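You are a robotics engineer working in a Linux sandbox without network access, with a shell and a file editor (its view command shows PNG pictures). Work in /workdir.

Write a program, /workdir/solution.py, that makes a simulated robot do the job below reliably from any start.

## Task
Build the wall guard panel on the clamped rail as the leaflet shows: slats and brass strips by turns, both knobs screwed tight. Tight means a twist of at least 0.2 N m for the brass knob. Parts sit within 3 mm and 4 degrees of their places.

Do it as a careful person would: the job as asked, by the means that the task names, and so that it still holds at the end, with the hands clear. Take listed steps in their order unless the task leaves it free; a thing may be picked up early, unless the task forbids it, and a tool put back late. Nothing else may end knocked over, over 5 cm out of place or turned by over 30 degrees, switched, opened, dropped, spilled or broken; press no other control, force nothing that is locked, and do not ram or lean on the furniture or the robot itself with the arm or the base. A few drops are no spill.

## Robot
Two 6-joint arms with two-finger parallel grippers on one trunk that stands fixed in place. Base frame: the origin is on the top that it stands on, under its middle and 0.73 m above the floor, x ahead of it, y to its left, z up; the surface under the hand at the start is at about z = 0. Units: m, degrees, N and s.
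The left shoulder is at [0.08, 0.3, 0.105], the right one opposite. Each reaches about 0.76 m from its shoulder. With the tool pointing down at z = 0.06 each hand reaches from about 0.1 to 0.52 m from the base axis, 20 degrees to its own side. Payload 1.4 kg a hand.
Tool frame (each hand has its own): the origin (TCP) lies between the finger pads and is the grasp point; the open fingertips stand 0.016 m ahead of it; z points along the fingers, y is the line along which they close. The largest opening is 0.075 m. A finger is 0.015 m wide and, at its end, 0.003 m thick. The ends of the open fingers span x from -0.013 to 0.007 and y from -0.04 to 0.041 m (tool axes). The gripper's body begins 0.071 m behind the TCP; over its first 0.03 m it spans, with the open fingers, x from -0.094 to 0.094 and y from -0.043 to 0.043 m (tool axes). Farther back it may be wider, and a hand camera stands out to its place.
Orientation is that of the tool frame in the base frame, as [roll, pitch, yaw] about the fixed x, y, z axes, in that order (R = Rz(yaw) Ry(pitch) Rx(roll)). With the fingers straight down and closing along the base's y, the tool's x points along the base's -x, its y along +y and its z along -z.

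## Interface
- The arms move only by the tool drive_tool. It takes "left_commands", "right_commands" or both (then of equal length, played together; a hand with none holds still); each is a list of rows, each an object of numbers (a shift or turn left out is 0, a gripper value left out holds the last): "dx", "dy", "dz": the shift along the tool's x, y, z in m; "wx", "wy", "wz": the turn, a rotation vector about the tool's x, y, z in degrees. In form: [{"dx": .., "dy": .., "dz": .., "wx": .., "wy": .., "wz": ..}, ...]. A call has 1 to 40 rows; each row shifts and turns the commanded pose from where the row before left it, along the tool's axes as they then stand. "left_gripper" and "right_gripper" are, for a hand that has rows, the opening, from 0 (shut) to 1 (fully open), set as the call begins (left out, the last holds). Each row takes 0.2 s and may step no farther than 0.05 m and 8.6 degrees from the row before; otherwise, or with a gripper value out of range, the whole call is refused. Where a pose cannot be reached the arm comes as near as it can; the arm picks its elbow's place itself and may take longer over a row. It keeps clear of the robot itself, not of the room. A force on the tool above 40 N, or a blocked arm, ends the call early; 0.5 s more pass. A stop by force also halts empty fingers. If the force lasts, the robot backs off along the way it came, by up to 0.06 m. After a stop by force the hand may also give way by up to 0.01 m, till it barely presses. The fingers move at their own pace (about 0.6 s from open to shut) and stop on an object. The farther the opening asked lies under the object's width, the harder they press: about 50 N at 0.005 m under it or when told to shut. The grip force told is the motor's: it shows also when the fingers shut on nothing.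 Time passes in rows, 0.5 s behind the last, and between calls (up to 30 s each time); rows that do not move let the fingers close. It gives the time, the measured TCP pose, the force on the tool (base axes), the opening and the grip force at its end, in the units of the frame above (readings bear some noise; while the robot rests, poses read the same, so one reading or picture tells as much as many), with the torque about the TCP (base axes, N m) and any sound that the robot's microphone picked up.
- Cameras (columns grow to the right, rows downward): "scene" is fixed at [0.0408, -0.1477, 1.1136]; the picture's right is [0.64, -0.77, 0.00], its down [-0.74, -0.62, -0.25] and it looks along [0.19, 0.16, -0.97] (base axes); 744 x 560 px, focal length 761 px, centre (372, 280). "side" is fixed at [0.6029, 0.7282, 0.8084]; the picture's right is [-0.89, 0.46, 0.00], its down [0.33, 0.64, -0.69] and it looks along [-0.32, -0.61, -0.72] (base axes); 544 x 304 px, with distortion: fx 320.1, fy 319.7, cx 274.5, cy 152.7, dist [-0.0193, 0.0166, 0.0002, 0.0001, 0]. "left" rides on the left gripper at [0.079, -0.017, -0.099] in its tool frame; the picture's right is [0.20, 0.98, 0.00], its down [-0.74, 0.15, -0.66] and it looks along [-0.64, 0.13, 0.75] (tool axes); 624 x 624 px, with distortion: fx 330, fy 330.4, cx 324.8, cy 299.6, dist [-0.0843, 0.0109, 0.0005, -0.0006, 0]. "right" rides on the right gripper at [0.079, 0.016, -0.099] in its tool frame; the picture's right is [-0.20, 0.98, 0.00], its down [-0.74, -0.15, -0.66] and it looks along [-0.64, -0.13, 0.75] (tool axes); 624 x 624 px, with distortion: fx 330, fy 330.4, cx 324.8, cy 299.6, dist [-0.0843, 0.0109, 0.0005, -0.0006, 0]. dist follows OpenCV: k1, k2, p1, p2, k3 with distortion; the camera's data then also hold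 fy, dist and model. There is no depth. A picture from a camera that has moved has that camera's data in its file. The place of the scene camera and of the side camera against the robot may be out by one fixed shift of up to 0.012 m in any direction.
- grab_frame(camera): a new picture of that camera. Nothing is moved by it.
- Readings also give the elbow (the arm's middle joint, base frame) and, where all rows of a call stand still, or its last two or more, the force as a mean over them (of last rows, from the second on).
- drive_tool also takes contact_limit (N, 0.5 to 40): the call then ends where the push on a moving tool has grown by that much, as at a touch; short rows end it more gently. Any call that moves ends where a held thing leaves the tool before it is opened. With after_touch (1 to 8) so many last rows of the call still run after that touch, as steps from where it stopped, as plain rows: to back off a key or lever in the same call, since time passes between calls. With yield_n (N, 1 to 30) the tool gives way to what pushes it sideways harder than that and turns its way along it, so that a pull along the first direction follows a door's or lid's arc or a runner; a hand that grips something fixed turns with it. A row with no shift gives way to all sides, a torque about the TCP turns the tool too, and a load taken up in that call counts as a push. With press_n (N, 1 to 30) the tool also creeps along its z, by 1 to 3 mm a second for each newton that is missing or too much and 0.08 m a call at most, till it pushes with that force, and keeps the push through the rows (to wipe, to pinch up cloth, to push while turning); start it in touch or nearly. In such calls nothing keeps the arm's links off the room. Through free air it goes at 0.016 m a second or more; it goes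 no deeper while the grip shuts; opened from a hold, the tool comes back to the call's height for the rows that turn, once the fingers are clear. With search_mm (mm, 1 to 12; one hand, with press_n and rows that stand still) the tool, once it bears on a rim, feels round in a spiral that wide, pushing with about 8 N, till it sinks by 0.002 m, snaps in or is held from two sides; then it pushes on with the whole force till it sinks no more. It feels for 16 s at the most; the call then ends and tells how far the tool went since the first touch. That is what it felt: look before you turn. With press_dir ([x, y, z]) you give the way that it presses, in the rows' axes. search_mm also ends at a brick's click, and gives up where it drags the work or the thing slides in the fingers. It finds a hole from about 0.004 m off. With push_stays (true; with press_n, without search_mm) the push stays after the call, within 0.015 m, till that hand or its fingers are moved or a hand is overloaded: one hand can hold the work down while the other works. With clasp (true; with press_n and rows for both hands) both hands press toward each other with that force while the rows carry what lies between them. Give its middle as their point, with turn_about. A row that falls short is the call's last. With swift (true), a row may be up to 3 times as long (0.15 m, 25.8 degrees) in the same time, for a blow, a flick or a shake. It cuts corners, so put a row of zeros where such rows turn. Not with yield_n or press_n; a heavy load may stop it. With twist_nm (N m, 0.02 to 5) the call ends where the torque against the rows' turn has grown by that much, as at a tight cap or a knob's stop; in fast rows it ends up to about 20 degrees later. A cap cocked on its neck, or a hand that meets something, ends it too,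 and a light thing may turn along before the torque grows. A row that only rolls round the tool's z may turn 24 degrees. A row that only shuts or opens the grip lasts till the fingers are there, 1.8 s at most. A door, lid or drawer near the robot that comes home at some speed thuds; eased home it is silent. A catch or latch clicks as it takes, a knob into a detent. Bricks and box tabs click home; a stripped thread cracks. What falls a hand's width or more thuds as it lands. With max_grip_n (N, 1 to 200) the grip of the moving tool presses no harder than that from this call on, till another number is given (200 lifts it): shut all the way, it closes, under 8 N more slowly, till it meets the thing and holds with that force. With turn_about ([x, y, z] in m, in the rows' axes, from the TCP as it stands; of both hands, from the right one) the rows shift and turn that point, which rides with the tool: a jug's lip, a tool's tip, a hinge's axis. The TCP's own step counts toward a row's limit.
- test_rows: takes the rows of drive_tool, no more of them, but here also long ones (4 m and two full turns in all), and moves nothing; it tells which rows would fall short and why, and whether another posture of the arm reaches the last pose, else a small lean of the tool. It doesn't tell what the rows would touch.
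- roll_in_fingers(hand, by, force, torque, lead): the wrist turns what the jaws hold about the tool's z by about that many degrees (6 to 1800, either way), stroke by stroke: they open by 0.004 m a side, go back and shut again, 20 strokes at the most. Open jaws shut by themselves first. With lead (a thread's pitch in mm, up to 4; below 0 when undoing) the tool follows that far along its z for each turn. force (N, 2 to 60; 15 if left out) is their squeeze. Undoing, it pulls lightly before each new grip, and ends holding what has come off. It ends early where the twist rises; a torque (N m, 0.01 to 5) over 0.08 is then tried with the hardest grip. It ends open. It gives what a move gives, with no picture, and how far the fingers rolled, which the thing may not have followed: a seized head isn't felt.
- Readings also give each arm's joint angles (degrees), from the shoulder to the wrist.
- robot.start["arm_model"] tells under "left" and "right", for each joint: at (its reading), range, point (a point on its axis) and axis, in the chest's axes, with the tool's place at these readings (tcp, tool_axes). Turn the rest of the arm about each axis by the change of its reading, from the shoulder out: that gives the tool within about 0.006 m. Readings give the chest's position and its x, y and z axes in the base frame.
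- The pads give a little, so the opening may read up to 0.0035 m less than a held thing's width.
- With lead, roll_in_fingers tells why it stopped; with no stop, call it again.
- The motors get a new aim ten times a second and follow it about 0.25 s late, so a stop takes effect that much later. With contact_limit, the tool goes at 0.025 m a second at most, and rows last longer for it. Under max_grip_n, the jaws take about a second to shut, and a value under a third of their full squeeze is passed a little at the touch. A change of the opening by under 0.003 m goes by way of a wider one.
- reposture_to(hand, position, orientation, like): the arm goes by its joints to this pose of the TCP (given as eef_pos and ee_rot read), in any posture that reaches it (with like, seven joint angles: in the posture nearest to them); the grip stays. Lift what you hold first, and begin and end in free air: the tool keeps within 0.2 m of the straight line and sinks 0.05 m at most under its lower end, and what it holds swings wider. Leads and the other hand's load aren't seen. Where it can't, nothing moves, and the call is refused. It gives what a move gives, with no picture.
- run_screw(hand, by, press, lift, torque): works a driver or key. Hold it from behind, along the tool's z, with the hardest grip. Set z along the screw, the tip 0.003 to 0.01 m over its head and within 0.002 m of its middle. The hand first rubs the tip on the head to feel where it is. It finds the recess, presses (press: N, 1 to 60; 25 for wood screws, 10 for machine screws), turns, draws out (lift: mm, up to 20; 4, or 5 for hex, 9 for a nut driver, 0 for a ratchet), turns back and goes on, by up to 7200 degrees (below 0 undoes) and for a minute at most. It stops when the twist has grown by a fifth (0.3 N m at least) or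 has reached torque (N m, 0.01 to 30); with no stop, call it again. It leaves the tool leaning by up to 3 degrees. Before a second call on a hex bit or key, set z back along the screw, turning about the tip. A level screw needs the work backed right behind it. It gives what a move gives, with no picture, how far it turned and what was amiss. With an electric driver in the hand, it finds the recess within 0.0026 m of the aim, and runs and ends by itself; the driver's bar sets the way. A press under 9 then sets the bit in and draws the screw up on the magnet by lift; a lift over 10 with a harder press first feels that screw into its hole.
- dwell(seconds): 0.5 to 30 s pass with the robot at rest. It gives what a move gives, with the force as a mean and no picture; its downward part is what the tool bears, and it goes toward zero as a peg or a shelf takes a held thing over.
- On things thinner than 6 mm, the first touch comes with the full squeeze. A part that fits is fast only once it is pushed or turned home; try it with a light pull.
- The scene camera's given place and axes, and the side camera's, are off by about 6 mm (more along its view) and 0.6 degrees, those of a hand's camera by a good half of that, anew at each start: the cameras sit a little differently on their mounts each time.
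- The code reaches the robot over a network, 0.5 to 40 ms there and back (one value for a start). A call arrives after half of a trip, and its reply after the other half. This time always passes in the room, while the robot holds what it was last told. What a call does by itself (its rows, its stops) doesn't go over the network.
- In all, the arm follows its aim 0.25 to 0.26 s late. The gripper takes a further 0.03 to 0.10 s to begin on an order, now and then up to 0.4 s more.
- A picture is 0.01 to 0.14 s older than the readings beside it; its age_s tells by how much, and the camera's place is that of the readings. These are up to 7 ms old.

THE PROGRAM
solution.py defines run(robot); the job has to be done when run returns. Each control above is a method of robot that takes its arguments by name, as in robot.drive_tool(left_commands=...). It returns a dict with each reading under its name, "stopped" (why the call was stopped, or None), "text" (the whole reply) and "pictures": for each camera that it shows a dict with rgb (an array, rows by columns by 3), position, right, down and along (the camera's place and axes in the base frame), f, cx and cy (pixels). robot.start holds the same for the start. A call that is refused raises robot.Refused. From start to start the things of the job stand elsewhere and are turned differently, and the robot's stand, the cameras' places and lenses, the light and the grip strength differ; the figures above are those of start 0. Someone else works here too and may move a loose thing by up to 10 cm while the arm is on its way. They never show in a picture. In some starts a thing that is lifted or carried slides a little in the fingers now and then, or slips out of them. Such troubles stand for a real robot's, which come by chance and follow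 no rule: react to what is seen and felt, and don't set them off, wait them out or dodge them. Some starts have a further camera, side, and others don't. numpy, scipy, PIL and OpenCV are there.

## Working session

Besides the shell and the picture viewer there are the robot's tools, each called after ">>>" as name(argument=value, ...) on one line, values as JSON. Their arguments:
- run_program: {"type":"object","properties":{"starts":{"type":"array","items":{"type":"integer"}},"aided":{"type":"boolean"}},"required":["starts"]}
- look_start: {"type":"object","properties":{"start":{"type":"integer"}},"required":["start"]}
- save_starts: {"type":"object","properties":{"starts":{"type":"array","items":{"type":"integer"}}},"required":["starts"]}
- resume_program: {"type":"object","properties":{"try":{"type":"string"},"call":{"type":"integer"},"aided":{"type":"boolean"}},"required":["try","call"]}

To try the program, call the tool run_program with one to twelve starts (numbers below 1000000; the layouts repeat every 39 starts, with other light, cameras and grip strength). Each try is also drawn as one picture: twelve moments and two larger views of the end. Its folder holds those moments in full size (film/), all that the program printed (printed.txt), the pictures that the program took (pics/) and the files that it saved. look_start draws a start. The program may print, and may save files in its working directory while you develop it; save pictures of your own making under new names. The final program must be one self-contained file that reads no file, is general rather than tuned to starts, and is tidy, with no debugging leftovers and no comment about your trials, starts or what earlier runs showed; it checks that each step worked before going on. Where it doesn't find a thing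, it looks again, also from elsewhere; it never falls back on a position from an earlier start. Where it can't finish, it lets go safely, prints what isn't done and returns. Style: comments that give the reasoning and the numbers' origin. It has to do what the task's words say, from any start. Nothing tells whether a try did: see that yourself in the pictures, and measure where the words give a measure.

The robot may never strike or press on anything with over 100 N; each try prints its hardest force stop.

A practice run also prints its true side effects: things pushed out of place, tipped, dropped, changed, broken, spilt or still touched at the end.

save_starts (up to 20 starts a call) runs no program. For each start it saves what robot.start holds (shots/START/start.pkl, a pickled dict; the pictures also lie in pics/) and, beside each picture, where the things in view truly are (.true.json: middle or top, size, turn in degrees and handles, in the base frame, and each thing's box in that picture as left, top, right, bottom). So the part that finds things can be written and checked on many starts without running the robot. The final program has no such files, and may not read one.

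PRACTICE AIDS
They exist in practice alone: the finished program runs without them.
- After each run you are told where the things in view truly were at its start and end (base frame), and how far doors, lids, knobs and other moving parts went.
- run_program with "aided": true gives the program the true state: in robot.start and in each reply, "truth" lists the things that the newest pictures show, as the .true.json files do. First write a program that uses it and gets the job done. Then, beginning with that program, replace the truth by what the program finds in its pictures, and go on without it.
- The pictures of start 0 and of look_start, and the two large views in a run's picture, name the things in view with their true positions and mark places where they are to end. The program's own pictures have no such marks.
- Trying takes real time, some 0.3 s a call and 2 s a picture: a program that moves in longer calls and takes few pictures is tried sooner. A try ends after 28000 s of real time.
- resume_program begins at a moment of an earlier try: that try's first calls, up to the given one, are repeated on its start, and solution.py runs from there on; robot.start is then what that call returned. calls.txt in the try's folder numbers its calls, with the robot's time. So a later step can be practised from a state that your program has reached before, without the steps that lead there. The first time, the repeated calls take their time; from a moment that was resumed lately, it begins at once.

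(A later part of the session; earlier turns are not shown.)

```bash
cd /workdir; cat src/60_bench.py src/65_choose.py
```

```text
# ------------------------------------------------------------------------- looking and travelling

# Postures (degrees, for the left arm) that keep the whole arm above the tallest thing on the bench, even
# with 9 degrees of error in the wrist. The survey turns every joint widely, as the calibration needs.
LIFTED, PARKED = (0, 18, 58, 80, 0, 0), (0, -36, 92, 76, 0, 0)
SURVEY = [(-21, -41, 101, 81, 11, -19), (-15, -45, 109, 80, 23, -79), (10, -30, 83, 78, 1, -105),
          (8, -18, 71, 79, -8, -95), (-4, 29, 58, 78, 51, -89), (-48, 10, 65, 81, 11, -94),
          (-43, -10, 89, 70, -39, -90), (-6, -14, 110, 14, 56, 110), (-47, -5, 84, 81, -22, 93),
          (-41, -11, 104, 82, -56, 107), (-24, -33, 115, 74, -52, 63)]
ON_TABLE = spread([1e-5, 1e-5, 3 * DEG], [0.02, 0.02, 1e-5])      # doubt about the clamped rail's pose


def sightlines(eyes, points):
    """What a look from each eye tells about each point: the inverse covariance of its position. Across
    the line of sight it is good to about 0.4 mm and a pixel, along it not at all."""
    lines = points - eyes[..., None, :]
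    error = 0.4 * MM + norm(lines) / 330
    return (np.eye(3) - unit(lines)[..., None] * unit(lines)[..., None, :]) / error[..., None, None] ** 2


class Bench:
    """The robot and what it knows of the things before it."""

    def __init__(self, robot):
        self.robot = robot
        self.arms = [Arm(robot, name) for name in ('left', 'right')]
        self.fixed = [Camera(name, picture) for name, picture in robot.start['pictures'].items()
                      if name not in ('left', 'right')]
        self.jig, self.furniture, self.parts = None, [], []

    def other(self, arm):
        return self.arms[arm is self.arms[0]]

    def visible(self):
        return [self.jig] + self.parts

    def loose(self, kind=None):
        return [part for part in self.parts if kind in (None, part.kind) and not part.built]

    def missing(self):
        """How many parts of which kinds have no known place."""
        counts = {kind: count - sum(part.kind is kind for part in self.parts) for kind, count in KIT.items()}
        return {kind: count for kind, count in counts.items() if count > 0}

    def obstacles(self, but=None):
        return [body for body in self.visible() + self.furniture if body is not but]

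    def space(self, arm, but=None):
        other = self.other(arm)
        held = [] if other.load is None else [carry(other.tool() @ other.hold, ball_chain(other.load.kind))]
        return Space(arm, self.obstacles(but or arm.load), np.concatenate([bulky(other.balls())] + held))

    def picture(self, camera):
        picture = self.robot.grab_frame(camera=camera.name)['pictures'][camera.name]
        for arm in self.arms:
            if arm.camera is camera:
                arm.reading = camera_pose(picture) @ inv(camera.seat)
        view = View(camera, picture)
        view.readings = [(arm.reading, arm.opening) for arm in self.arms]
        self.mask(view)
        return view

    def mask(self, view):
        arms = [arm.balls(arm.posture(reading), opening)[SEEN_BY_ITSELF if arm.camera is view.camera else slice(None)]
                for arm, (reading, opening) in zip(self.arms, view.readings)]
        view.hide(np.concatenate([MAST_BALLS] + arms))

    def survey(self):
        """Pictures of the whole bench from all cameras. The arms begin and end parked."""
        views = [self.picture(camera) for camera in self.fixed]
        for arm in self.arms:
            for posture in map(arm.mirror, SURVEY + [PARKED]):
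                if self.jig is None:
                    with suppress(Setback):     # a wrist whose zero is far off may meet its stop
                        arm.follow([posture], 0.25)
                elif arm.leeway(posture[None]) > 0 and self.space(arm).clearance(posture, arm.opening) > 0.01:
                    with suppress(NoWay):
                        self.travel(arm, posture)
                views.append(self.picture(arm.camera))
        return views

    def find_rail(self):
        """Surveys the bench until the clamped rail is found. Returns the views, aligned with it. The fixed
        cameras are the best known ones at first; only if they mislead do the hands' pictures get a say."""
        for count in (len(self.fixed), None, None):
            views = self.survey()
            jig = find_jig(views[:count])
            for camera in self.fixed + [arm.camera for arm in self.arms]:
                aim_roughly([view for view in views if view.camera is camera], jig)
            align(views, {jig: ON_TABLE}, [jig], (10, 6))
            note('rail', float(agreement(views, jig, [jig])), jig.detail)
            if agreement(views, jig, [jig]) > 0.6:
                self.jig = jig
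                return views
        raise Setback('the clamped rail is not found')

    def calibrate(self, views):
        """Learns from aligned views; that also tells better where the arms are in them."""
        learn(views)
        for view in views:
            self.mask(view)

    def begin(self):
        """Finds the rail, the errors of arms and cameras, and the parts."""
        for arm in self.arms:
            with suppress(Setback):
                arm.follow([arm.mirror(LIFTED), arm.mirror(PARKED)], 0.2)
        views = self.find_rail()
        jig = self.jig
        self.calibrate(views)
        align(views, {jig: ON_TABLE}, [jig], (5, 3))
        self.calibrate(views)
        self.furnish()
        self.search(views)
        # With the parts as further landmarks, the calibration gets its final form.
        for reaches in ((5, 3), (3,)):
            left_over = align(views, {part: part.doubt(2 * MM, 2 * MM) for part in self.parts}, self.visible(), reaches, [jig])
            learn(views, left_over if len(reaches) == 1 else None)

    def furnish(self):
        """The leaflet leans back from a line 115 mm behind the rail."""
        T = self.jig.T
        self.furniture = [Body(TABLE, T), Body(ROOM, T), Body(LEAFLET, T @ shift(0.115) @ spin('y', 35 * DEG))]

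    def placed(self, views):
        """The views, aligned with all that is known."""
        if views:
            align(views, {}, self.visible(), (5, 3), self.visible())
        return views

    def look_again(self, hints=()):
        """Surveys the bench anew, and searches for the parts that are no longer where they were."""
        self.park_both()
        views = self.placed(self.survey())
        gone = [part for part in self.loose() if not settle(views, part, self.visible(), [part.T])]
        note('again', *[(part.kind.name, part.detail) for part in gone], '|', *[part.detail for part in self.loose()])
        self.parts = [part for part in self.parts if part not in gone]
        self.search(views, list(hints) + gone)

    def search(self, views, hints=()):
        """Looks for the missing parts, first at the hinted places. While that leaves some, it takes more pictures."""
        for looks_left in (2, 1, 0):
            for hint in hints:
                part = Body(hint.kind, hint.T)
                if part.kind in self.missing() and settle(views, part, self.visible() + [part], [part.T]):
                    self.parts.append(part)
            found, doubtful = find_parts(views, self.jig, self.visible(), self.missing()) if self.missing() else ([], [])
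            self.parts += found
            note('found', len(self.parts), *[(p.kind.name, (p.T[:3, 3] * 1000).round().tolist(), p.all, p.detail) for p in found], len(doubtful))
            if not self.missing() or not looks_left:
                return
            spots = apply(self.jig.T, RANDOM.uniform([-0.3, -0.42, 0.01], [0.12, 0.42, 0.01], (12, 3)))
            for body in doubtful + [hint for hint in hints if hint.kind in self.missing()]:
                spots = np.r_[spots, apply(body.T, body.kind.corners)]
            views += self.placed(self.look_closer(spots))

    def look_closer(self, spots):
        """Some pictures of these spots from new directions. The hands stay above any part that is not known."""
        views = []
        for arm in self.arms:
            known = np.eye(3) / 0.01 ** 2
            for _ in range(3):
                try:
                    self.go_to_any(arm, self.vantages(arm, spots, known, floor=0.17))
                except NoWay:
                    break
                views.append(view := self.picture(arm.camera))
                known = known + sightlines(view.T[:3, 3], spots) * view.shows(apply(inv(view.T), spots))[1][:, None, None]
            self.park(arm)
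        return views

    def park(self, arm):
        """Draws the arm back and up; where something is in the way of that, to some place near it."""
        postures = arm.mirror(PARKED) + np.r_[np.zeros((1, 6)), RANDOM.normal(0, 12 * DEG, (200, 6))]
        self.go_to_any(arm, postures[(arm.leeway(postures) > 0) & (arm.tool(postures)[:, 2, 3] > 0.28)
                                     & (self.space(arm).clearance(postures, arm.opening) > 0.015)])

    def park_both(self):
        """The first arm may have to wait until the second is out of its way."""
        for arm in self.arms + self.arms[:1]:
            with suppress(NoWay):
                self.park(arm)

    def travel(self, arm, goal):
        """Takes the arm, with its load, around all things to this posture."""
        carried = np.zeros((0, 4)) if arm.load is None else carry(arm.hold, ball_chain(arm.load.kind))
        way = self.space(arm).way(goal, arm.opening, carried)
        if way is None:
            raise NoWay(f'the {arm.name} arm finds no free way')
        for posture in way:
            arm.follow([posture], 0.22 if arm.load is None else 0.15, creep=MM if posture is way[-1] else 3 * MM)
        if arm.load is not None:
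            arm.load.T = arm.tool() @ arm.hold

    def vantages(self, arm, points, known, busy=np.zeros((0, 4)), screens=np.zeros((0, 4)), floor=0.0):
        """Postures from which the arm's camera adds most to what is known (inverse covariances) of these points,
        the best first. The arm keeps off the busy balls and its fingertips above the floor; the screens are
        balls that hide things."""
        view = arm.camera.blank_view(arm.hand(np.eye(4), arm.opening)[:-10])
        seat = arm.camera.true_seat(arm.camera.errors)
        q = random_postures(12000)
        q = np.r_[[arm.q], np.clip(arm.q + RANDOM.normal(0, 12 * DEG, (500, 6)), q.min(0), q.max(0)), q]
        eyes = arm.tool(q) @ seat
        seen = apply(inv(eyes), points)
        shown = view.shows(seen)[1] & (norm(seen) > 0.09) & (norm(seen[..., :2]) < 0.8 * seen[..., 2])
        useful = shown.any(1) & (eyes[:, 2, 3] > floor + 0.08) & (arm.tool(q)[:, 2, 3] > floor + 0.03)
        useful[useful] = arm.leeway(q[useful]) > 3 * DEG
        q, eyes, shown = q[useful], eyes[useful, :3, 3], shown[useful]

        def worth():
            gain = np.linalg.slogdet(known + sightlines(eyes, points) * shown[..., None, None])[1] - np.linalg.slogdet(known)[1]
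            return np.sqrt(np.maximum(gain, 0)).mean(1) * (1 - 0.03 * norm(q - arm.q))

        best = np.argsort(-worth())[:400]
        space = self.space(arm)
        best = best[Space(arm, space.bodies, np.r_[space.balls, busy]).clearance(q[best], arm.opening) > 0.02][:120]
        q, eyes, shown = q[best], eyes[best], shown[best]
        lines = eyes[:, None] - points
        steps = np.linspace(0.025, norm(lines), 25)[..., None]
        rays = np.concatenate([points + steps * unit(lines), np.full_like(steps, 2 * MM)], -1)
        shown &= gaps_around(rays, self.obstacles(self.other(arm).load), screens).min(0) > 0
        return q[np.argsort(-worth())]

    def go_to_any(self, arm, postures):
        """Travels to the first of the postures that there is a way to."""
        for posture in postures[:4]:
            with suppress(NoWay):
                if np.abs(posture - arm.q).max() > 0.5 * DEG:
                    self.travel(arm, posture)
                return
        raise NoWay(f'the {arm.name} arm finds no free way')

    def go_past_other(self, arm, postures):
        """The same; if need be, the other arm steps aside meanwhile."""
        try:
            self.go_to_any(arm, postures)
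        except NoWay:
            other, post = self.other(arm), self.other(arm).q
            self.park(other)
            self.go_to_any(arm, postures)
            if self.space(other).clearance(post, other.opening) > 0.01:
                with suppress(NoWay):
                    self.travel(other, post)

    def measure(self, part, doubt, views):
        """Aligns the part with these pictures, and searches more widely unless they agree with it well.
        Returns whether they show it; if not, its pose stays as it was."""
        bodies, start = self.visible(), part.T

        def fit(T):
            part.T = T
            align(views, {part: doubt}, bodies, (12, 7, 4, 3), [body for body in bodies if body is not part])
            return agreement(views, part, bodies)

        edges = [Edges(view, [part], bodies) for view in views]
        share, near = fit(start), [thing.T for thing in [part] + views]
        if share < 0.84:
            change = climb(lambda draws, blur: sum(e.likeness(nudge(start, draws) @ inv(start), blur) for e in edges),
                           9 * doubt, np.geomspace(9, 2.5, 10), 400)
            # The wider the search, the better a chance match can get.
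            wide = fit(nudge(start, change)) - 0.07
            note('wide', float(share), float(wide), part.detail, offset(part.T, start))
            if wide < share:
                for thing, T in zip([part] + views, near):
                    thing.T = T
            share = max(share, wide)
        if share < 0.66:
            part.T = start
        return share >= 0.66


# ------------------------------------------------------------------------------ choosing a move

class Tactics(Bench):
    """Decides which part goes where next, by which arm."""

    def planners(self, part, bodies=None):
        return [Planner(Space(arm, bodies or self.obstacles(part)), part) for arm in self.arms]

    def pinned(self, part):
        """Whether another loose part lies on it."""
        middle = apply(part.T, ball_chain(part.kind)[:, :3])
        above = np.concatenate([middle + [0, 0, part.kind.half.min() + lift] for lift in (0.005, 0.015, 0.03)])
        return any(other.distance(above).min() < 0 for other in self.loose() if other is not part)

    def put_aside(self, part, bound=25.0):
        """A plan to set the part down where it is in nobody's way, even with the panel finished."""
        later = self.planners(part, self.obstacles(part) + [Body(PANEL, self.jig.T)])
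        return staging_plan(part, self.jig, [planner.takers(part.T) for planner in self.planners(part)],
                            [planner.holders() for planner in later], bound)

    def rescue(self):
        """A plan to move a part away that the growing panel would hem in, or None."""
        panel = Body(PANEL, self.jig.T)
        for part in self.loose():
            if part.kind is not STILE and not part.staged and panel.distance(apply(part.T, ball_chain(part.kind)[:, :3])).min() < 0.09:
                later = self.planners(part, [self.jig, panel] + self.furniture + [k for k in self.loose(KNOB) if k is not part])
                if min(planner.takers(part.T)[2].min(initial=np.inf) for planner in later) > 5.5 and not self.pinned(part):
                    if plan := self.put_aside(part):
                        return plan
        return None

    def choose(self, kind, routes):
        """The best next move towards putting a part of this kind in, on one of routes(arm), or None."""
        parts, best = [part for part in self.loose(kind) if not self.pinned(part)], None
        # One that hangs in its guides comes first, and can only go on as it is turned.
        for part in self.loose(kind):
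            for planner in self.planners(part):
                if ways := [route for route in routes(planner.arm) if route.guides(part.T)]:
                    parts, best = [part], planner.plan(part, ways, best.cost if best else 25.0) or best
        if best:
            return best
        # Anything else that lies on the work has to leave it first.
        for part in self.loose():
            if Body(PANEL, self.jig.T).distance(apply(part.T, ball_chain(part.kind)[:, :3])).min() < 5 * MM and not self.pinned(part):
                if part.kind is not kind:
                    return self.put_aside(part)
                parts = [part]
        for part in parts:
            for planner in self.planners(part):
                best = planner.plan(part, routes(planner.arm), best.cost if best else 14.0) or best
        # Handling a part twice has its own risks, so it has to save something.
        if parts and (best is None or best.cost > 9 and not best.part.staged):
            bound = best.cost - 1 if best else 25.0
            placers = [Planner(Space(arm, [body for body in self.obstacles() if body not in parts]), parts[0]).placers(routes(arm))
                       for arm in self.arms]
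            for part in parts:
                planners = self.planners(part)
                plan = staging_plan(part, self.jig, [planner.takers(part.T) for planner in planners],
                                    [(planner, *found[1:]) for planner, found in zip(planners, placers)], bound)
                best, bound = (plan, plan.cost) if plan else (best, bound)
        return best or self.clear_way(kind, routes)

    def clear_way(self, kind, routes):
        """A plan to put aside the loose part that is nearest to the wanted ones or to their place, or None."""
        needed = np.concatenate([apply(T, ball_chain(kind)[:, :3]) for T in
                                 [part.T for part in self.loose(kind)] + [routes(self.arms[0])[0].poses[-1]]])
        others = [part for part in self.loose() if part.kind is not kind and not part.staged and not self.pinned(part)]
        for part in sorted(others, key=lambda part: part.distance(needed).min())[:4]:
            if plan := self.put_aside(part):
                return plan
        return None
```

```bash
cd /workdir; cat src/70_job.py
```

```text
# ------------------------------------------------------------------------------- handling a part

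PAD_GIVE = 0.85 * MM        # what the opening reads less than the width of a gripped part


class Hands(Tactics):
    """Carries out a plan."""

    def post_observer(self, plan):
        """Puts the idle arm where it is out of the way and sees the part as it goes in."""
        arm, route = plan.arm, plan.route
        points = apply(route.poses[0], route.marks)
        hover = arm.solve(route.poses[0] @ plan.grasp)
        eye = (arm.tool(hover) @ arm.camera.seat)[:3, 3]
        known = np.diag(np.array([4, 4, 1.5]) ** -2.0) / MM ** 2 + 0.1 * sightlines(eye, points)
        busy = np.concatenate([bulky(arm.balls(plan.postures(), plan.opening))[:, ::2].reshape(-1, 4),
                               carry(np.r_[route.poses, [plan.part.T]], ball_chain(plan.part.kind)).reshape(-1, 4)])
        observer = self.other(arm)
        self.go_past_other(observer, self.vantages(observer, points, known, busy, arm.balls(hover, plan.width)))

    def take(self, plan):
        """Checks from just above that the part is still there, and grips it. Returns whether it holds it."""
        arm, part = plan.arm, plan.part
        arm.grip(plan.opening)
        self.go_past_other(arm, plan.postures()[:1])
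        before, views = part.T, [self.picture(arm.camera)]
        seen = self.measure(part, spread([0.3 * DEG, 0.3 * DEG, 1.5 * DEG], [2 * MM, 2 * MM, 0.5 * MM]), views)
        note('take', plan, part.detail, offset(part.T, before), views)
        if not seen or norm(part.T[:3, 3] - before[:3, 3]) > 6 * MM:
            raise Setback(f'the {part.kind.name} is not where it was')
        learn(views)
        poses = pick_poses(part.T @ plan.grasp)
        arm.glide(poses[:2])
        arm.home_in(poses[2], MM, 1.5 * MM)
        arm.grip(0)
        note('grip', arm)
        arm.load, arm.hold, plan.origin = part, inv(arm.tool()) @ part.T, part.T
        width = arm.opening + PAD_GIVE
        if abs(width - plan.width) < (MM if part.kind is STRIP else 3 * MM):
            return True
        self.let_go(arm, max(width, plan.width))
        if part.kind is not STRIP or abs(width + plan.width - 2 * STRIP.half[1:].sum()) > MM:
            raise Setback(f'the fingers do not find the {part.kind.name}')
        part.T = part.T @ spin('x', 90 * DEG)       # it lies on its other face
        return False

    def bring(self, arm, T):
        """Takes the load to a roomy place near the pose T and measures it there. If it has slid on the way,
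        it is somewhere else than planned, and has to go on around things once more."""
        for _ in range(3):
            hold = arm.hold
            tool, carried = T @ inv(hold), carry(hold, ball_chain(arm.load.kind))
            ways = [arm.solve(np.r_[[start], between(start, tool)]) for start in
                    shift([0, -0.025, -0.035, 0, 0], 0, [0.03, 0.025, 0, 0.015, 0]) @ tool]
            gaps = [(self.space(arm).clearance(way, arm.opening, carried), way[0]) for way in ways if arm.leeway(way).min() > 0]
            gaps.sort(key=lambda pair: -pair[0][0])
            self.go_past_other(arm, [goal for gap, goal in gaps if gap.min() > min(gap[-1] - MM, 3 * MM)])
            self.measure_load(arm)
            if norm(apply(arm.hold, arm.load.kind.corners) - apply(hold, arm.load.kind.corners)).max() < 0.012:
                return

    def measure_load(self, arm):
        """Finds how the part sits in the fingers, from the hand's own camera and the others."""
        views = [self.picture(camera) for camera in (arm.camera, self.other(arm).camera, self.fixed[0])]
        part, tool = arm.load, arm.tool()
        part.T = tool @ arm.hold
        before = part.T  # dev
        # Between the pads it can slide, and turn about the line of closing, far more than anything else.
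        to_part = linalg.block_diag(tool[:3, :3], tool[:3, :3])
        to_part[3:, :3] = np.cross(tool[:3, :3].T, part.T[:3, 3] - tool[:3, 3]).T
        doubt = to_part @ spread(np.array([1, 4, 1]) * DEG, np.array([4, 1.5, 4]) * MM) @ to_part.T
        seen = self.measure(part, doubt, views)
        note('load', arm, part.detail, offset(part.T, before), views)
        if not seen:
            raise NotSeen(f'the {part.kind.name} is not seen in the fingers')
        arm.hold = inv(tool) @ part.T

    def check_hold(self, plan):
        """If the part has slid in the fingers, the hand has another way to go, and that has to be free too."""
        arm, slid = plan.arm, offset(inv(plan.arm.hold), plan.grasp)
        if norm(slid[:3]) > 5 * DEG or norm(slid[3:]) > 5 * MM:
            q = arm.solve(plan.route.poses[:plan.last + 1] @ inv(arm.hold))
            if arm.leeway(q).min() < 0 or self.space(arm).clearance(q, plan.width + 3 * MM).min() < -1.5 * MM:
                raise Setback(f'the {plan.part.kind.name} has slid in the fingers')

    def line_up(self, arm, T, marks):
        """Moves and measures by turns until the marks of the held part are where the pose T puts them."""
        miss = np.inf
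        for _ in range(5):
            arm.home_in(T @ inv(arm.hold), 0.6 * MM, 2.5 * MM, apply(arm.hold, marks))
            if miss < 3 * MM:       # a correction so small needs no further look
                return
            self.measure_load(arm)
            miss = norm((apply(arm.load.T, marks) - apply(T, marks)) * [1, 1, 0.5]).max()
            note('lined', apply(arm.load.T, marks) - apply(T, marks))

    def enter(self, arm, route, aside):
        """Takes the part through the route's gates, aiming so far aside. The wrist is soft, so a mark that
        misses its hole just stays up on the rim. Returns whether all went in."""
        start, poses = 0, shift(*aside) @ route.poses
        for number, gate in enumerate(route.gates):
            self.line_up(arm, poses[start], route.marks[number:])
            for T in poses[start + 1:gate + 1]:
                arm.glide([T @ inv(arm.hold)], 0.02, free=False)
                note('entry', offset(arm.tool(), T @ inv(arm.hold)), arm)
            self.measure_load(arm)
            miss = route.miss(arm.load.T, gate)[:None if gate == route.gates[-1] else 1]
            note('in', miss)
            if norm(miss[:, :2]).max() > 4.5 * MM or miss[:, 2].max() > 6 * MM:
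                return False
            start = gate
        return True

    def lower(self, arm, plan):
        """Takes the part down its guides, in steps that grow while it follows. Where it hangs, it is lifted a
        little and tried a bit to one side, since the wrist is too soft to slide it under load. Returns
        whether it is far enough down to be let go."""
        route = plan.route

        def height(number):
            return route.miss(arm.tool() @ arm.hold, number)[:, 2].max()

        if arm.load.kind is STILE:
            arm.grip(0, 7)      # held lightly, it can swivel in the fingers instead of wedging on the rod
        stride, stalls, lever = 0.012, 0, max(arm.load.kind.half[0], 0.04)
        while stalls < 7 and (left := height(plan.last)) > (7 if stalls else 3) * MM:
            aside = RANDOM.uniform(-2.5, 2.5, 6) * MM * [0, 0, 1 / lever, 1, 1, 0] * (stalls > 0)
            heights = [left + 2 * MM] * (stalls > 0) + [max(left - stride, -2 * MM)]
            arm.glide(shift(z=heights) @ nudge(route.poses[plan.last], aside) @ inv(arm.hold), 0.04, free=False)
            note('down', offset(arm.tool(), shift(z=heights[-1]) @ route.poses[plan.last] @ inv(arm.hold)), arm, height(plan.last) / MM + 0.04, stalls)
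            follows = left - height(plan.last) > 0.3 * min(stride, left)
            stride, stalls = (min(1.6 * stride, 0.03), 0) if follows else (0.012, stalls + 1)
        return stalls < 7 or height(route.gates[-1]) < -4 * MM

    def insert(self, arm, plan):
        """Tries until the part goes in, each time a little more beside the aim, in case that is off."""
        route = plan.route
        for attempt in range(7):
            if self.enter(arm, route, RANDOM.normal(0, 0.25 * MM * attempt, 2)) and self.lower(arm, plan):
                return
            arm.grip(0)
            arm.glide([route.poses[0] @ inv(arm.hold)], 0.03, free=False)
        raise Setback(f'the {arm.load.kind.name} does not go in')

    def start_thread(self, arm, route):
        """Sets the knob on the rod's tip and turns it under a light push, until a light pull shows that it is
        fast. The soft wrist makes 1 to 3 N of the push, and 6 N of the pull."""
        for attempt in range(6):
            poses = shift(*RANDOM.normal(0, 0.3 * MM * attempt, 2)) @ route.poses
            self.line_up(arm, poses[0], route.marks)
            tools = shift(z=-(7 + 2 * attempt) * MM) @ poses[1:] @ inv(arm.hold)
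            arm.glide(tools[:1], 0.02, free=False)
            note('tip', offset(arm.tool(), tools[0]), arm)
            arm.glide(tools[1:], 0.06, free=False)
            note('turn', offset(arm.tool(), tools[-1]), arm)
            low = arm.tool()
            arm.glide([shift(z=0.012) @ low], 0.02, free=False)
            note('pull', offset(arm.tool(), low), arm)
            if arm.tool()[2, 3] - low[2, 3] < 6 * MM:
                arm.glide([low], 0.02, free=False)
                return
            arm.glide([shift(z=0.012) @ poses[0] @ inv(arm.hold)])
        raise Setback('the knob does not take the thread')

    def set_down(self, arm, T):
        arm.home_in(shift(z=5 * MM) @ T @ inv(arm.hold), 1.5 * MM, 3 * MM)
        arm.glide([T @ inv(arm.hold)], 0.02, free=False)
        note('set', offset(arm.tool(), T @ inv(arm.hold)), arm)

    def let_go(self, arm, width):
        """Opens the fingers as far as there is room, and draws the hand away, straight back or straight up.
        The part may stay where it was held, as on the lower finger of a level hand, and must not be taken along."""
        tool, space = arm.tool(), self.space(arm)
        openings = width + np.array([10, 7, 3.5]) * MM
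        arm.grip(openings[np.argmax(np.minimum(space.clearance(np.tile(arm.q, (3, 1)), openings), MM))])
        if arm.load:
            space.bodies += [arm.load, Body(arm.load.kind, tool @ arm.hold)]
        arm.load = None
        ends = [tool @ shift(z=-0.05), tool @ shift(z=-0.03), shift(z=max(0.04, 0.195 - tool[2, 3])) @ tool, shift(z=0.03) @ tool]
        ways = [arm.solve(between(tool, end)) for end in ends]
        gaps = [space.clearance(way, arm.opening) - (arm.leeway(way).min() < -DEG) for way in ways]
        with suppress(NoWay):
            arm.glide([ends[np.argmax([4 * gap.min() + gap[-1] for gap in gaps])]], 0.06)

    def release(self, plan):
        """Lets go, and looks whether the part is at the end of its route or has stayed higher up."""
        arm, part, route = plan.arm, plan.part, plan.route
        places = [route.poses[-1], arm.tool() @ arm.hold]
        part.T, part.staged = places[0], True
        self.let_go(arm, plan.width)
        if isinstance(route, KnobRoute):        # the pull has shown where that is
            return
        views = [self.picture(camera) for camera in (arm.camera, self.other(arm).camera)]
        for part.T in places:
            seen = self.measure(part, part.doubt(2 * MM, 2 * MM), views)
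            note('seat', arm, part.detail, offset(part.T, route.poses[-1]), views)
            if seen:
                return
        raise Setback(f'the {part.kind.name} is not seen where it was put')

    def carry_out(self, plan):
        arm, part, route = plan.arm, plan.part, plan.route
        self.post_observer(plan)
        if not self.take(plan):
            return
        if route.guides(part.T):
            self.lower(arm, plan)
        else:
            arm.glide(pick_poses(arm.tool())[3:])
            self.bring(arm, route.poses[0])
            self.check_hold(plan)
            if isinstance(route, KnobRoute):
                self.start_thread(arm, route)
            elif route.builds:
                self.insert(arm, plan)
            else:
                self.set_down(arm, route.poses[-1])
        self.release(plan)

    def resting_place(self, arm, origin):
        """Where the load can be set down as it is now held: where it came from, or else on the nearest bare spot.
        If it has turned in the fingers so that the hand is in the way, it has to drop the last bit."""
        space = Space(arm, self.obstacles(arm.load))
        places = free_places(space, arm.load, self.jig)
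        places = np.r_[[origin], places[np.argsort(norm(places[:, :3, 3] - arm.tool()[:3, 3]))]]
        for drop in np.array([0, 5, 12, 30, 70]) * MM:
            q = arm.solve(pick_poses(shift(z=drop) @ places @ inv(arm.hold)))
            for k in np.nonzero(arm.leeway(q).min(1) > 2 * DEG)[0][:200]:
                if space.clearance(q[k], arm.opening + 8 * MM).min() > 0:
                    return shift(z=drop) @ places[k]
        raise NoWay(f'the {arm.name} arm finds no place for the {arm.load.kind.name}')

    def free_hand(self, plan):
        """After a setback: sets the part down, unless it is in its guides or has slipped out."""
        arm, part = plan.arm, plan.part
        arm.grip(0)
        part.T = arm.tool() @ arm.hold
        if arm.opening < min(part.kind.half):
            part.T, arm.load = plan.origin, None
        elif not plan.route.guides(part.T):
            with suppress(NoWay):
                arm.glide([shift(z=0.015) @ arm.tool()], 0.03, free=False)
            with suppress(NotSeen):
                self.measure_load(arm)
            place = self.resting_place(arm, plan.origin)
            with suppress(NotSeen):
                self.bring(arm, shift(z=0.02) @ place)
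            self.set_down(arm, place)
            part.T = place
        self.let_go(arm, arm.opening + PAD_GIVE)


# ------------------------------------------------------------------------------------- screwing

class Screwing(Hands):
    """No hand can point straight down at the height of the knobs, so they are turned by a leaning hand that
    swings round the rod, stroke by stroke."""

    OPEN = 2 * KNOB.half[0] + 12 * MM
    PITCH, STEP = 1.25 * MM, 4 * DEG
    # 0.2 N m is asked for, and the reading holds about 0.04 of the wrist's own friction. The pads slip at about
    # 0.1 N m under a grip of 12 N, and at 0.5 under the hardest one, so they cannot strip the thread.
    LIGHT_GRIP, TIGHT, ENOUGH = 12, 0.38, 0.3

    def longest_stroke(self, knob, seat):
        """The arm, and its postures step by step along the longest clockwise stroke that it has room for."""
        options = []
        for arm in self.arms:
            for lean in np.array([30, 40, 50, 60]) * DEG:
                # The fingertips' lowest corners pass the rod by 3 mm, 3.5 mm above the rail.
                tools = (seat @ spin('z', np.arange(270 * DEG, -270 * DEG, -self.STEP)) @ shift(3 * MM, 0, 3.5 * MM)
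                         @ spin('y', np.pi - lean) @ shift(-7 * MM, 0, -16 * MM))
                q = arm.solve(tools)
                free = (arm.leeway(q) > 6 * DEG) & (arm.leeway(arm.solve(shift(z=0.03) @ tools)) > 0)
                free[free] = Space(arm, self.obstacles(knob)).clearance(q[free], self.OPEN) > 0.5 * MM
                runs, count = ndimage.label(free)
                options += [((runs == k).sum() * self.STEP - lean, arm, q[runs == k]) for k in range(1, count + 1)]
        if not any(len(stroke) > 8 for _, _, stroke in options):
            raise NoWay('no hand has room to turn the knob')
        return max(options, key=lambda option: option[0])[1:]

    def swing_back(self, arm, stroke):
        arm.grip(self.OPEN)
        arm.follow(stroke[norm(stroke - arm.q).argmin()::-1], 0.2, creep=4 * MM)

    def run_down(self, arm, stroke, distance):
        """Quick strokes with a light grip, enough to take the knob so far down its thread."""
        for _ in range(round(distance / self.PITCH * 2 * np.pi / (self.STEP * (len(stroke) - 1)))):
            arm.grip(0, self.LIGHT_GRIP)
            with suppress(Slipped):
                arm.follow(stroke[1:], 0.2, free=False, creep=4 * MM)
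            self.swing_back(arm, stroke)

    def tighten(self, arm, stroke, seat):
        """One stroke with the hardest grip, a step at a time until the knob is tight. Returns the highest twist."""
        arm.grip(0)
        highest = 0
        for posture in stroke[1:]:
            with suppress(Slipped):
                arm.follow([posture], 0.02, free=False)
            highest = max(highest, arm.twist(seat[:3, 3]))
            note('tight', str(round(highest, 2)), arm)
            if highest > self.TIGHT:
                break
        self.swing_back(arm, stroke)
        return highest

    def screw(self, knob):
        """Screws down a knob that is on its thread, until it is felt to be tight and seen to be on the rail."""
        seat = self.jig.T @ shift(0, np.sign((inv(self.jig.T) @ knob.T)[1, 3]) * ROD, RAIL_TOP)
        arm, stroke = self.longest_stroke(knob, seat)
        observer, tools = self.other(arm), arm.tool(stroke)
        busy = bulky(arm.balls(np.r_[stroke[::3], arm.solve(shift(z=0.03) @ tools[::3])], self.OPEN))[:, ::2].reshape(-1, 4)
        self.go_past_other(observer, self.vantages(observer, knob.T[None, :3, 3], np.diag([1, 1, 0.05]) / MM ** 2, busy))
        arm.grip(self.OPEN)
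        self.go_past_other(arm, arm.solve(shift(z=0.03) @ tools[:1]))
        down, twists = seat @ shift(z=KNOB.half[2]), [0]
        note('screw', arm, len(stroke) * 4 - 4, knob.T[:3, 3] - down[:3, 3])
        try:
            arm.home_in(tools[0], MM, 1.5 * MM)
            self.run_down(arm, stroke, knob.T[2, 3] - down[2, 3] - 2 * MM)
            # A weak grip may slip just short of the aim; then a second stroke has to confirm the first.
            while twists[-1] < self.TIGHT and min(twists[-2:]) < self.ENOUGH:
                if len(twists) > 6:
                    raise Setback('the knob does not get tight')
                if len(twists) > 1 and twists[-1] < 0.2:
                    self.run_down(arm, stroke, MM)
                twists.append(self.tighten(arm, stroke, seat))
        finally:
            self.let_go(arm, 2 * KNOB.half[0])
        knob.T = down
        views = [self.picture(camera) for camera in (arm.camera, observer.camera)]
        self.measure(knob, spread(0.5 * DEG, [0.5 * MM, 0.5 * MM, 3 * MM]), views)
        note('knob', knob.detail, knob.T[:3, 3] - down[:3, 3], views)
        if knob.T[2, 3] > down[2, 3] + 5 * MM:      # halfway to where it starts
            raise Setback('the knob is stuck above the rail')
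        knob.T = down
        print(f'The {arm.name} hand has tightened a knob to {twists[-1]:.2f} N m.')


# -------------------------------------------------------------------------------------- the job

class Job(Screwing):
    """The steps of the leaflet."""

    def __init__(self, robot):
        super().__init__(robot)
        self.plan = None
        # A fit or a search with nothing to go on fails inside numpy, and is met like any other setback.
        self.troubles = Setback, robot.Refused, ValueError, IndexError

    def built(self, *kinds):
        return [part for part in self.parts if part.built and part.kind in kinds]

    def next_step(self):
        """The kind of part that is due, and routes(arm), its ways in; None when the panel is finished."""
        def on_free_rods(kind, routes):
            taken = [np.sign((inv(self.jig.T) @ part.T)[1, 3]) for part in self.built(kind)]
            return kind, lambda arm: [route for side in (1, -1) if side not in taken for route in routes(self.jig, side)]

        bars = self.built(SLAT, STRIP)
        if len(self.built(STILE)) < KIT[STILE]:
            return on_free_rods(STILE, stile_routes)
        if len(bars) < KIT[SLAT] + KIT[STRIP]:
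            kind, height = (SLAT, STRIP)[len(bars) % 2], FOOT + sum(2 * bar.kind.half[2] for bar in bars)
            return kind, lambda arm: bar_routes(self.jig, kind, height, arm.side)
        if not self.built(RAIL):
            return RAIL, lambda arm: rail_routes(self.jig, arm.side)
        if len(self.built(KNOB)) < KIT[KNOB]:
            return on_free_rods(KNOB, knob_routes)
        return None

    def advance(self, kind, routes):
        """Ticks the step off if its part is seen in its place; else makes the next move towards that."""
        for part in self.loose(kind):
            if any(route.seats(part.T) for route in routes(self.arms[0])):
                if kind is KNOB:
                    for knob in [part] + self.built(KNOB):      # pulling one end of the rail down may ease the other
                        self.screw(knob)
                part.built = True
                if kind is STILE and self.missing():        # a stile that lay on its side may have hidden something
                    self.look_again()
                return
        if not self.loose(kind):
            raise Setback(f'no {kind.name} is found')
        # A knob's tilt is seen to about 5 degrees; one that leans on an edge is tilted by more than 8.
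        for knob in self.loose(KNOB):
            if knob.T[2, 2] > np.cos(8.5 * DEG):
                knob.T = shift(*knob.T[:3, 3])
        self.plan = (self.rescue() if len(self.built(*KIT)) < 3 else None) or self.choose(kind, routes)
        if self.plan is None:
            raise Setback(f'there is no way to put a {kind.name} in')
        self.plan.part.mishaps.append((self.plan.arm, self.plan.grasp))     # struck out below if all goes well
        self.carry_out(self.plan)
        self.plan.part.mishaps, self.plan = [], None

    def recover(self):
        """Gets back to empty hands and to knowing where everything is. A part that slipped may be in its place."""
        if self.plan and self.plan.arm.load:
            self.free_hand(self.plan)
        self.look_again([Body(self.plan.part.kind, self.plan.route.poses[-1])] if self.plan else [])
        self.plan = None

    def work(self):
        """Goes through the steps. After a setback, and whenever five moves in a row have got nowhere, it clears
        its hands and looks at everything again."""
        upset, fruitless = False, 0
        while fruitless < 14 and (step := self.next_step()):
            count = len(self.built(*KIT))
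            try:
                if upset:
                    self.recover()
                    snapshot(self)  # dev
                self.advance(*step)
                snapshot(self)  # dev
                upset = False
            except self.troubles as trouble:
                print('Setback:', trouble)
                upset = True
                self.on_setback(trouble)  # dev
            fruitless = 0 if len(self.built(*KIT)) > count else fruitless + 1
            upset = upset or fruitless % 6 == 5

    def finish(self):
        """Leaves the hands empty and clear, and tells what is left to do."""
        for arm in self.arms:
            with suppress(*self.troubles):
                if arm.load:
                    self.free_hand(self.plan)
            with suppress(*self.troubles):
                if arm.load:
                    self.let_go(arm, arm.opening + PAD_GIVE)
        with suppress(*self.troubles):
            if self.jig:
                self.park_both()
        left = [f'{count - len(self.built(kind))} x {kind.name}' for kind, count in KIT.items() if len(self.built(kind)) < count]
        print('Not done: ' + ', '.join(left) if left else 'The panel is built, and both knobs are tight.')


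def run(robot):
    job = Job(robot)
    try:
        job.begin()
        job.work()
    except job.troubles as trouble:
        print('Setback:', trouble)
    job.finish()
```

```bash
cd /workdir; cat dev/lab.py; cat tmp/ctx.py tmp/calls.py; ls runs | tail; python tmp/ctx.py 022_start46 14 3
```

```text
import os; os.environ['OMP_NUM_THREADS']=os.environ['OPENBLAS_NUM_THREADS']='1'
import sys; sys.path.insert(0,'/workdir/dev')
from sol import *
import sol,pickle,glob,json,time
cv2.setNumThreads(1)
np.set_printoptions(precision=2,suppress=True,linewidth=200)
FX={int(k):v for k,v in json.load(open('/workdir/dev/fx.json')).items()}
def load(run):
    run=glob.glob('/workdir/runs/'+run)[0]
    log=pickle.load(open(run+'/log.pkl','rb')); fs=sorted(glob.glob(run+'/pics/*.png'),key=lambda f:int(os.path.basename(f).split('_')[0]))
    for c,p in log[0][2]['pictures'].items(): p['file']=run+f'/pics/000_{c}.png'
    fs=[f for f in fs if '/000_' not in f]
    for n,kw,r in log[1:]:
        for c,p in r.get('pictures',{}).items(): p['file']=fs.pop(0); assert c in p['file']
    return log
def rgb(p): p=dict(p); p['rgb']=np.ascontiguousarray(cv2.imread(p['file'])[...,::-1]); return p
def truth(start):
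    T={}
    for f in sorted(glob.glob(f'/workdir/shots/{start%39}/pics/*.true.json')):
        for t in json.load(open(f))['things']: T[(t['name'],tuple(t['centre']))]=t
    return list(T.values())
KINDS={'grooved stile':STILE,'teak slat':SLAT,'brass strip':STRIP,'top rail':RAIL,'brass knob':KNOB}
def tbodies(start):
    return [Body(KINDS[t['name']],shift(*t['centre'])@spin('z',t['yaw']*DEG)@spin('x',t['tilt']*DEG if t['tilt']==90 else 0)) for t in truth(start) if t['name'] in KINDS and (t['tilt']<30 or t['tilt']==90)]
def show(v,bodies=(),balls=None,k=1.5,world=None):
    im=cv2.resize((255*(v.rgb[...,::-1]/255.)**0.65).astype('u1'),None,fx=k,fy=k,interpolation=cv2.INTER_CUBIC)
    if len(bodies):
        e=Edges(v,list(bodies),world or list(bodies)); pl,w=e.candidates(3); ok=(w*np.exp(-.5*pl**2)).max(1)>.1
        for p,o in zip(e.pixels,ok): cv2.circle(im,tuple(int(a) for a in((p+.5)*k-.5)*8),8,(0,255,0) if o else (255,0,255),-1,cv2.LINE_AA,3)
    if balls is not None:
        m=cv2.resize((v.robot_depth<9).astype('u1'),None,fx=4*k,fy=4*k,interpolation=cv2.INTER_NEAREST)
        cv2.drawContours(im,cv2.findContours(m,cv2.RETR_LIST,cv2.CHAIN_APPROX_NONE)[0],-1,(0,255,255),1)
    return im
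def sheet(ims,cols,f='/workdir/tmp/a.png'):
    h=max(i.shape[0] for i in ims);w=max(i.shape[1] for i in ims); ims=[np.pad(i,((0,h-i.shape[0]),(0,w-i.shape[1]),(0,0))) for i in ims]
    ims+=[0*ims[0]]*(-len(ims)%cols); cv2.imwrite(f,np.vstack([np.hstack(ims[i:i+cols]) for i in range(0,len(ims),cols)]))
def survey_views(run):
    log=load(run)
    class R: start=log[0][2]
    arms={n:Arm(R,n) for n in('left','right')}; cams={n:a.camera for n,a in arms.items()}
    for c,p in R.start['pictures'].items(): cams.setdefault(c,Camera(c,p))
    V=[]
    for n,kw,r in log[1:]:
        if 'time' in r:
            for a in arms.values(): a.read(r)
        for c,p in r.get('pictures',{}).items():
            v=View(cams[c],rgb(p)); v.state={n:(a.q,a.opening) for n,a in arms.items()}; V.append(v)
    def rehide():
        for v in V:
            for n,a in arms.items(): a.q,a.opening=v.state[n]
            v.hide(np.concatenate([a.balls()[slice(ARM_COUNT,-10) if n==v.camera.name else slice(None)] for n,a in arms.items()]+[MAST_BALLS]))
    rehide()
    return arms,V,rehide
def calibrated(s):
    arms,V,rehide=survey_views(f'007_start{s}'); V=V[:24]
    Ts,J,err=pickle.load(open(f'/workdir/tmp/cal{s}.pkl','rb'))
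    for v,T in zip(V,Ts): v.camera.errors=err[v.camera.name]; v.predict(); v.T=T
    rehide(); return arms,V,Body(JIG,J),rehide
def zoom(v,P,bodies,world=None,r=60,k=4,gam=.65):
    c=v.pixel(apply(inv(v.T),np.array([P]))[0]).round().astype(int); M=np.array([[k,0,-(c[0]-r)*k+(k-1)/2],[0,k,-(c[1]-r)*k+(k-1)/2]],float)
    im=cv2.warpAffine((255*(v.rgb[...,::-1]/255.)**gam).astype('u1'),M,(2*r*k,2*r*k),flags=cv2.INTER_CUBIC)
    if len(bodies):
        e=Edges(v,list(bodies),world or list(bodies),spacing=3)
        for p in e.pixels: cv2.circle(im,tuple(int(a) for a in (M@[*p,1])*8),7,(255,0,0),-1,cv2.LINE_AA,3)
    return im
def nearest(V,P,n):
    d=[norm(v.T[:3,3]-P)/v.focal[0] if v.shows(apply(inv(v.T),np.array([P])+[[0,0,0],[.01,0,0],[0,.01,0],[-.01,-.01,0]]))[1].all() else 9 for v in V]
    return [V[i] for i in np.argsort(d)[:n]]
def world(s):
    """arms (uncalibrated), jig, room, parts of layout s from the truth"""
    st=pickle.load(open(f'/workdir/shots/{s}/start.pkl','rb'))
    class R: start=st
    arms=[Arm(R,n) for n in('left','right')]; jig=Body(JIG,shift(*FX[s]))
    room=[Body(TABLE,jig.T),Body(ROOM,jig.T),Body(LEAFLET,jig.T@shift(.115)@spin('y',35*DEG))]
    f=f'/workdir/tmp/parts{s}.pkl'
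    if os.path.exists(f):
        G=shift(*FX[s])@inv(pickle.load(open(f'/workdir/tmp/cal{s}.pkl','rb'))[1]); K={k.name:k for k in KIT}
        P=[Body(K[n],G@T) for n,T in pickle.load(open(f,'rb'))]; B=tbodies(s)
        P=[next((b for b in B if b.kind is p.kind and norm(b.T[:3,3]-p.T[:3,3])<.01),p) if p.kind is not STILE else p for p in P]
    else: P=tbodies(s)
    return arms,jig,room,P
def describe(p):
    if p is None: return '--'
    T=p.part.T@p.grasp; U=p.route.poses[p.last]@p.grasp; L=2 if p.part.kind is KNOB else p.part.kind.half.argmax(); c=apply(p.grasp,np.array([[-MM,0,.012]]))[0]
    return f"{p.arm.name[0]}{p.cost:.1f}(t{np.arccos(-T[2,2])/DEG:.0f}/{np.arccos(-U[2,2])/DEG:.0f} u{abs(c[L])/MM:.0f} w{p.width/MM:.0f}"+(f" fall{(p.route.poses[p.last]-p.route.poses[-1])[2,3]/MM:.0f}" if p.last<len(p.route.poses)-1 else '')+')'
def state(run,snap,call):
    """job as of snapshot, arms as read at the given call"""
    d=glob.glob('/workdir/runs/'+run)[0]; S=pickle.load(open(f'{d}/snap{snap}.pkl','rb')); log=pickle.load(open(d+'/log.pkl','rb'))
    class R: start=S['start']
    job=Job(R); K={k.name:k for k in KIT}; job.jig=Body(JIG,S['jig']); job.furnish()
    for n,T,b,st in S['parts']: p=Body(K[n],T); p.built,p.staged=b,st; job.parts.append(p)
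    for c in job.fixed+[a.camera for a in job.arms]: c.errors,c.doubt=S['cams'][c.name]
    for a,(aim,droop,drag,seat) in zip(job.arms,S['arms']): a.aim,a.droop,a.drag,a.camera.seat=aim,droop,drag,seat
    for n,kw,r in log[:call+1]:
        if 'time' in r and 'left_eef_pos' in r:
            for a in job.arms: a.read(r)
    return job,log
def picture(job,f):
    p=json.load(open(f[:-4]+'.json')); p['rgb']=np.ascontiguousarray(cv2.imread(f)[...,::-1]); name=f[:-4].split('_')[-1]
    v=View({c.name:c for c in job.fixed+[a.camera for a in job.arms]}[name],p); return v
def draw_balls(im,v,B,k=1,col=(0,255,255)):
    c=apply(inv(v.T),B[:,:3]); P=v.pixel(c)
    for p,d,r in zip(P,c,B[:,3]):
        if d[2]>.02 and abs(p).max()<3000: cv2.circle(im,tuple(int(a) for a in (p+.5)*k),int(r/norm(d)*v.focal[0]*k),col,1,cv2.LINE_AA)
    return im
"""notes around each setback: python tmp/ctx.py RUN [before] [after] [which]"""
import sys
L=[l.rstrip() for l in open(f'/workdir/runs/{sys.argv[1]}/notes.txt') if not l.startswith('SNAP') and not l.startswith('   at')]
b=int(sys.argv[2]) if len(sys.argv)>2 else 6; a=int(sys.argv[3]) if len(sys.argv)>3 else 3
I=[i for i,l in enumerate(L) if l.startswith('Setback')]
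if len(sys.argv)>4: I=[I[int(k)] for k in sys.argv[4].split(',')]
last=-1
for i in I:
    if i-b>last+1: print('...')
    for j in range(max(i-b,last+1),min(i+a+1,len(L))):
        l=L[j]; print(l.split('|')[0][:175]); last=j
import sys; sys.path.insert(0,'/workdir/dev')
from lab import *
run,a,b=sys.argv[1],int(sys.argv[2]),int(sys.argv[3]); d=glob.glob('/workdir/runs/'+run)[0]
log=pickle.load(open(d+'/log.pkl','rb')); np.set_printoptions(precision=1,suppress=True,linewidth=200)
aim={}
def rd(r,n): return pose(Rotation.from_euler('xyz',r[n+'_ee_rot'],degrees=True).as_matrix(),r[n+'_eef_pos'])
M={'left':shift(.06,.3,.105),'right':shift(.06,-.3,.105)}
for n in M: aim[n]=rd(log[0][2],n)
for i,(f,kw,r) in enumerate(log[:b+1]):
    n=next((n for n in M if n+'_commands' in kw or kw.get('hand')==n),None)
    if n:
        for row in kw.get(n+'_commands',[]):
            g=lambda k:row.get(k,0); aim[n]=aim[n]@pose(Rotation.from_rotvec([g('wx'),g('wy'),g('wz')],degrees=True).as_matrix(),[g('dx'),g('dy'),g('dz')])
        want=joints(inv(M[n])@aim[n])/DEG
        if r['stopped'] or f=='reposture_to': aim[n]=rd(r,n)
    if i>=a:
        if n: print(i,f'{r["time"]:.0f}s',f[:5],n[0],len(kw.get(n+'_commands',[])),'q',joints(inv(M[n])@rd(r,n))/DEG,'lag',want-joints(inv(M[n])@rd(r,n))/DEG,'p',(np.array(r[n+'_eef_pos'])/MM).round(),'F',np.array(r[n+'_wrist_force']),f"w{r[n+'_grip_width']/MM:.1f}",r['stopped'] or '',[l for l in r['text'].split('\n') if 'reach' in l or 'heard' in l or 'sound' in l] or '')
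        else: print(i,f,kw)
020_start1
020_start14
020_start21
020_start27
020_start5
021_start5
022_start46
022_start48
022_start56
022_start63
...
 200  416s entry [ 0.4  0.5 -0.2  0.  -0.5 -3.8] l w9.0 g51 F[-2.4 -0.2 -2.5] T[-2  1  5]
 201  419s entry [-0.4  0.2 -0.1 -0.8 -1.  -0.9] l w9.0 g51 F[ 1.1 -1.  -0.3] T[2 4 2]
 204  419s wide  0.74 0.70 0.77/254 e0.82/5 [ 0.1 -0.4  0.3  0.6  1.6 -0.8]
 204  419s load  l w9.0 g51 F[ 1.1 -1.  -0.3] T[2 4 2] 0.77/254 e0.82/5 [ 0.1 -0.2  0.2  0.6  1.6 -0.8] l1.5 r1.8 s0.2
 204  419s in    [ 0.3  0.8 -3.2  0.7  0.8 -2.3]
 205  422s down  [ 0.3  0.4 -0.1 -0.8 -0.  -2.9] l w9.0 g51 F[1.1 0.  0.5] T[ 0  1 -4] 127.78 0
 206  425s down  [ 0.3  0.4 -0.1 -0.5  0.2 -4.3] l w9.0 g51 F[-2.3  1.2 -1.4] T[-1 -1  0] 105.19 0
 207  428s down  [ 0.4  0.5  0.  -0.6  0.5 -3.4] l w9.0 g52 F[ 0.3 -0.6  0.4] T[-1 -3  3] 72.98 0
 208  430s down  [ 0.2  0.3 -0.  -0.9  0.7 -2.5] l w9.0 g51 F[ 0.3  0.  -0.5] T[-2  2  3] 41.09 0
 209  433s down  [-0.1 -0.3  0.  -1.4  0.4 -0.2] l w9.0 g50 F[ 0.6 -0.5 -0.5] T[-4 -1 -3] 11.05 0
 210  435s down  [-0.1 -0.3 -0.1 -1.3  0.2  2.9] l w9.0 g51 F[ 2.1 -1.1  1.6] T[28  5 -3] 1.15 0
 214  442s seat  l w20.1 g0 F[-0.6  0.7 -0.4] T[-3 -2  0] 0.93/273 e0.25/4 [ 0.2  0.3  0.3 -1.1  0.   0.8] l1.0 r2.3
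 221  462s wide  0.42 0.87 0.94/156 e0.00/0 [-3.6  1.5 -0.  13.5  0.3 -2.5]
 221  462s take  brass strip [  67. -397.    4.] r7.6(t38/40 u62 w10 fall3) 0.94/156 e0.00/0 [-3.6  1.5 -0.  13.5  0.3 -2.5] r4.4
Setback: the brass strip is not where it was
 273  555s again ('brass strip', '0.62/1019 e0.14/65') ('brass strip', '0.71/1152 e0.75/61') ('knob', '0.62/366 e0.00/0') 
 273  555s found 15 ('brass strip', [404.0, -258.0, 11.0], [0.87, 0.86], '0.86/1112 e0.84/56') ('brass strip', [404.0, -258.0, 12.0], [0.73, 0.8], '0.80/954 e0.83/57') ('knob'
 277  591s wide  0.71 0.65 0.72/149 e1.00/4 [ 1.2 -1.4  0.8 -1.6 -0.6 -1.6]
...
 414  888s load  r w9.0 g51 F[-0.8 -2.8 -0.6] T[-2  0 -2] 0.88/371 e0.67/3 [-0.6 -0.4 -0.3  1.3  0.6  3.4] r2.2 l1.2 s0.9
 416  894s set   [ 0.2 -0.1  0.2  0.  -0.1  2.3] r w9.0 g51 F[0.6 0.5 0.2] T[-12   3  -2]
 420  898s seat  r w20.1 g0 F[-0.2  0.6  0.8] T[5 0 0] 0.92/321 e1.00/6 [-0.3 -0.5  0.4 -0.9  0.2 -0.1] r2.2 l1.6
 427  943s wide  0.75 0.71 0.68/71 e0.00/0 [ 3.  -1.9  7.   0.4 -3.9 -2. ]
 427  943s take  knob [-115.  -31.   16.] l5.6(t30/30 u1 w26 fall0) 0.68/71 e0.00/0 [-0. -0.  0.  0.  0. -0.] l1.0
 430  950s grip  l w26.1 g51 F[-0.1  1.3 -0.7] T[ 0  1 -1]
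 436  958s wide  0.81 0.72 0.69/112 e0.00/0 [ 0.8  2.  -2.  -0.9 -1.5  0.9]
 436  958s load  l w25.8 g51 F[ 0.3  0.4 -0.7] T[-2  0  1] 0.69/112 e0.00/0 [ 1.4 -0.1 -0.  -0.8 -1.6  0.9] l0.4 r1.5 s1.1
 438  965s set   [-0.  -0.3  0.   0.4  0.3  1.3] l w25.8 g52 F[-0.1 -0.1  2.4] T[-1  3  1]
 442  969s seat  l w36.0 g0 F[ 0.2 -0.2 -0.8] T[-2 -1  0] 0.81/124 e0.00/0 [ 4.  -0.   0.9 -0.6  1.1  0.7] l0.4 r1.6
 449 1026s wide  0.81 0.65 0.62/32 e0.00/0 [-1.6  1.7  0.3  1.6  1.2 -8.1]
 449 1026s take  knob [-119.   15.   16.] l5.7(t30/30 u1 w26 fall0) 0.62/32 e0.00/0 [-0.  -0.   0.   0.6  0.6  0.1] l1.6
 453 1034s grip  l w25.8 g51 F[0.  1.8 0.7] T[-2  1  2]
   ! left hand out of reach, approached as far as the arm can row 4 (row 4: the arm would meet the other arm; short by 0.009 m and 2.0 degrees)
Setback: the left arm: the robot keeps it off its own body
   ! left hand out of reach, approached as far as the arm can row 2 (row 2: the arm would meet the other arm; short by 0.004 m and 0.0 degrees)
Setback: the left arm: the robot keeps it off its own body
   ! left hand out of reach, approached as far as the arm can row 2 (row 2: the arm would meet the other arm; short by 0.004 m and 0.0 degrees)
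Setback: the left arm: the robot keeps it off its own body
   ! left hand out of reach, approached as far as the arm can row 2 (row 2: the arm would meet the other arm; short by 0.005 m and 0.0 degrees)
Setback: the left arm: the robot keeps it off its own body
END 466 1061.6 139 245 376 MB
```

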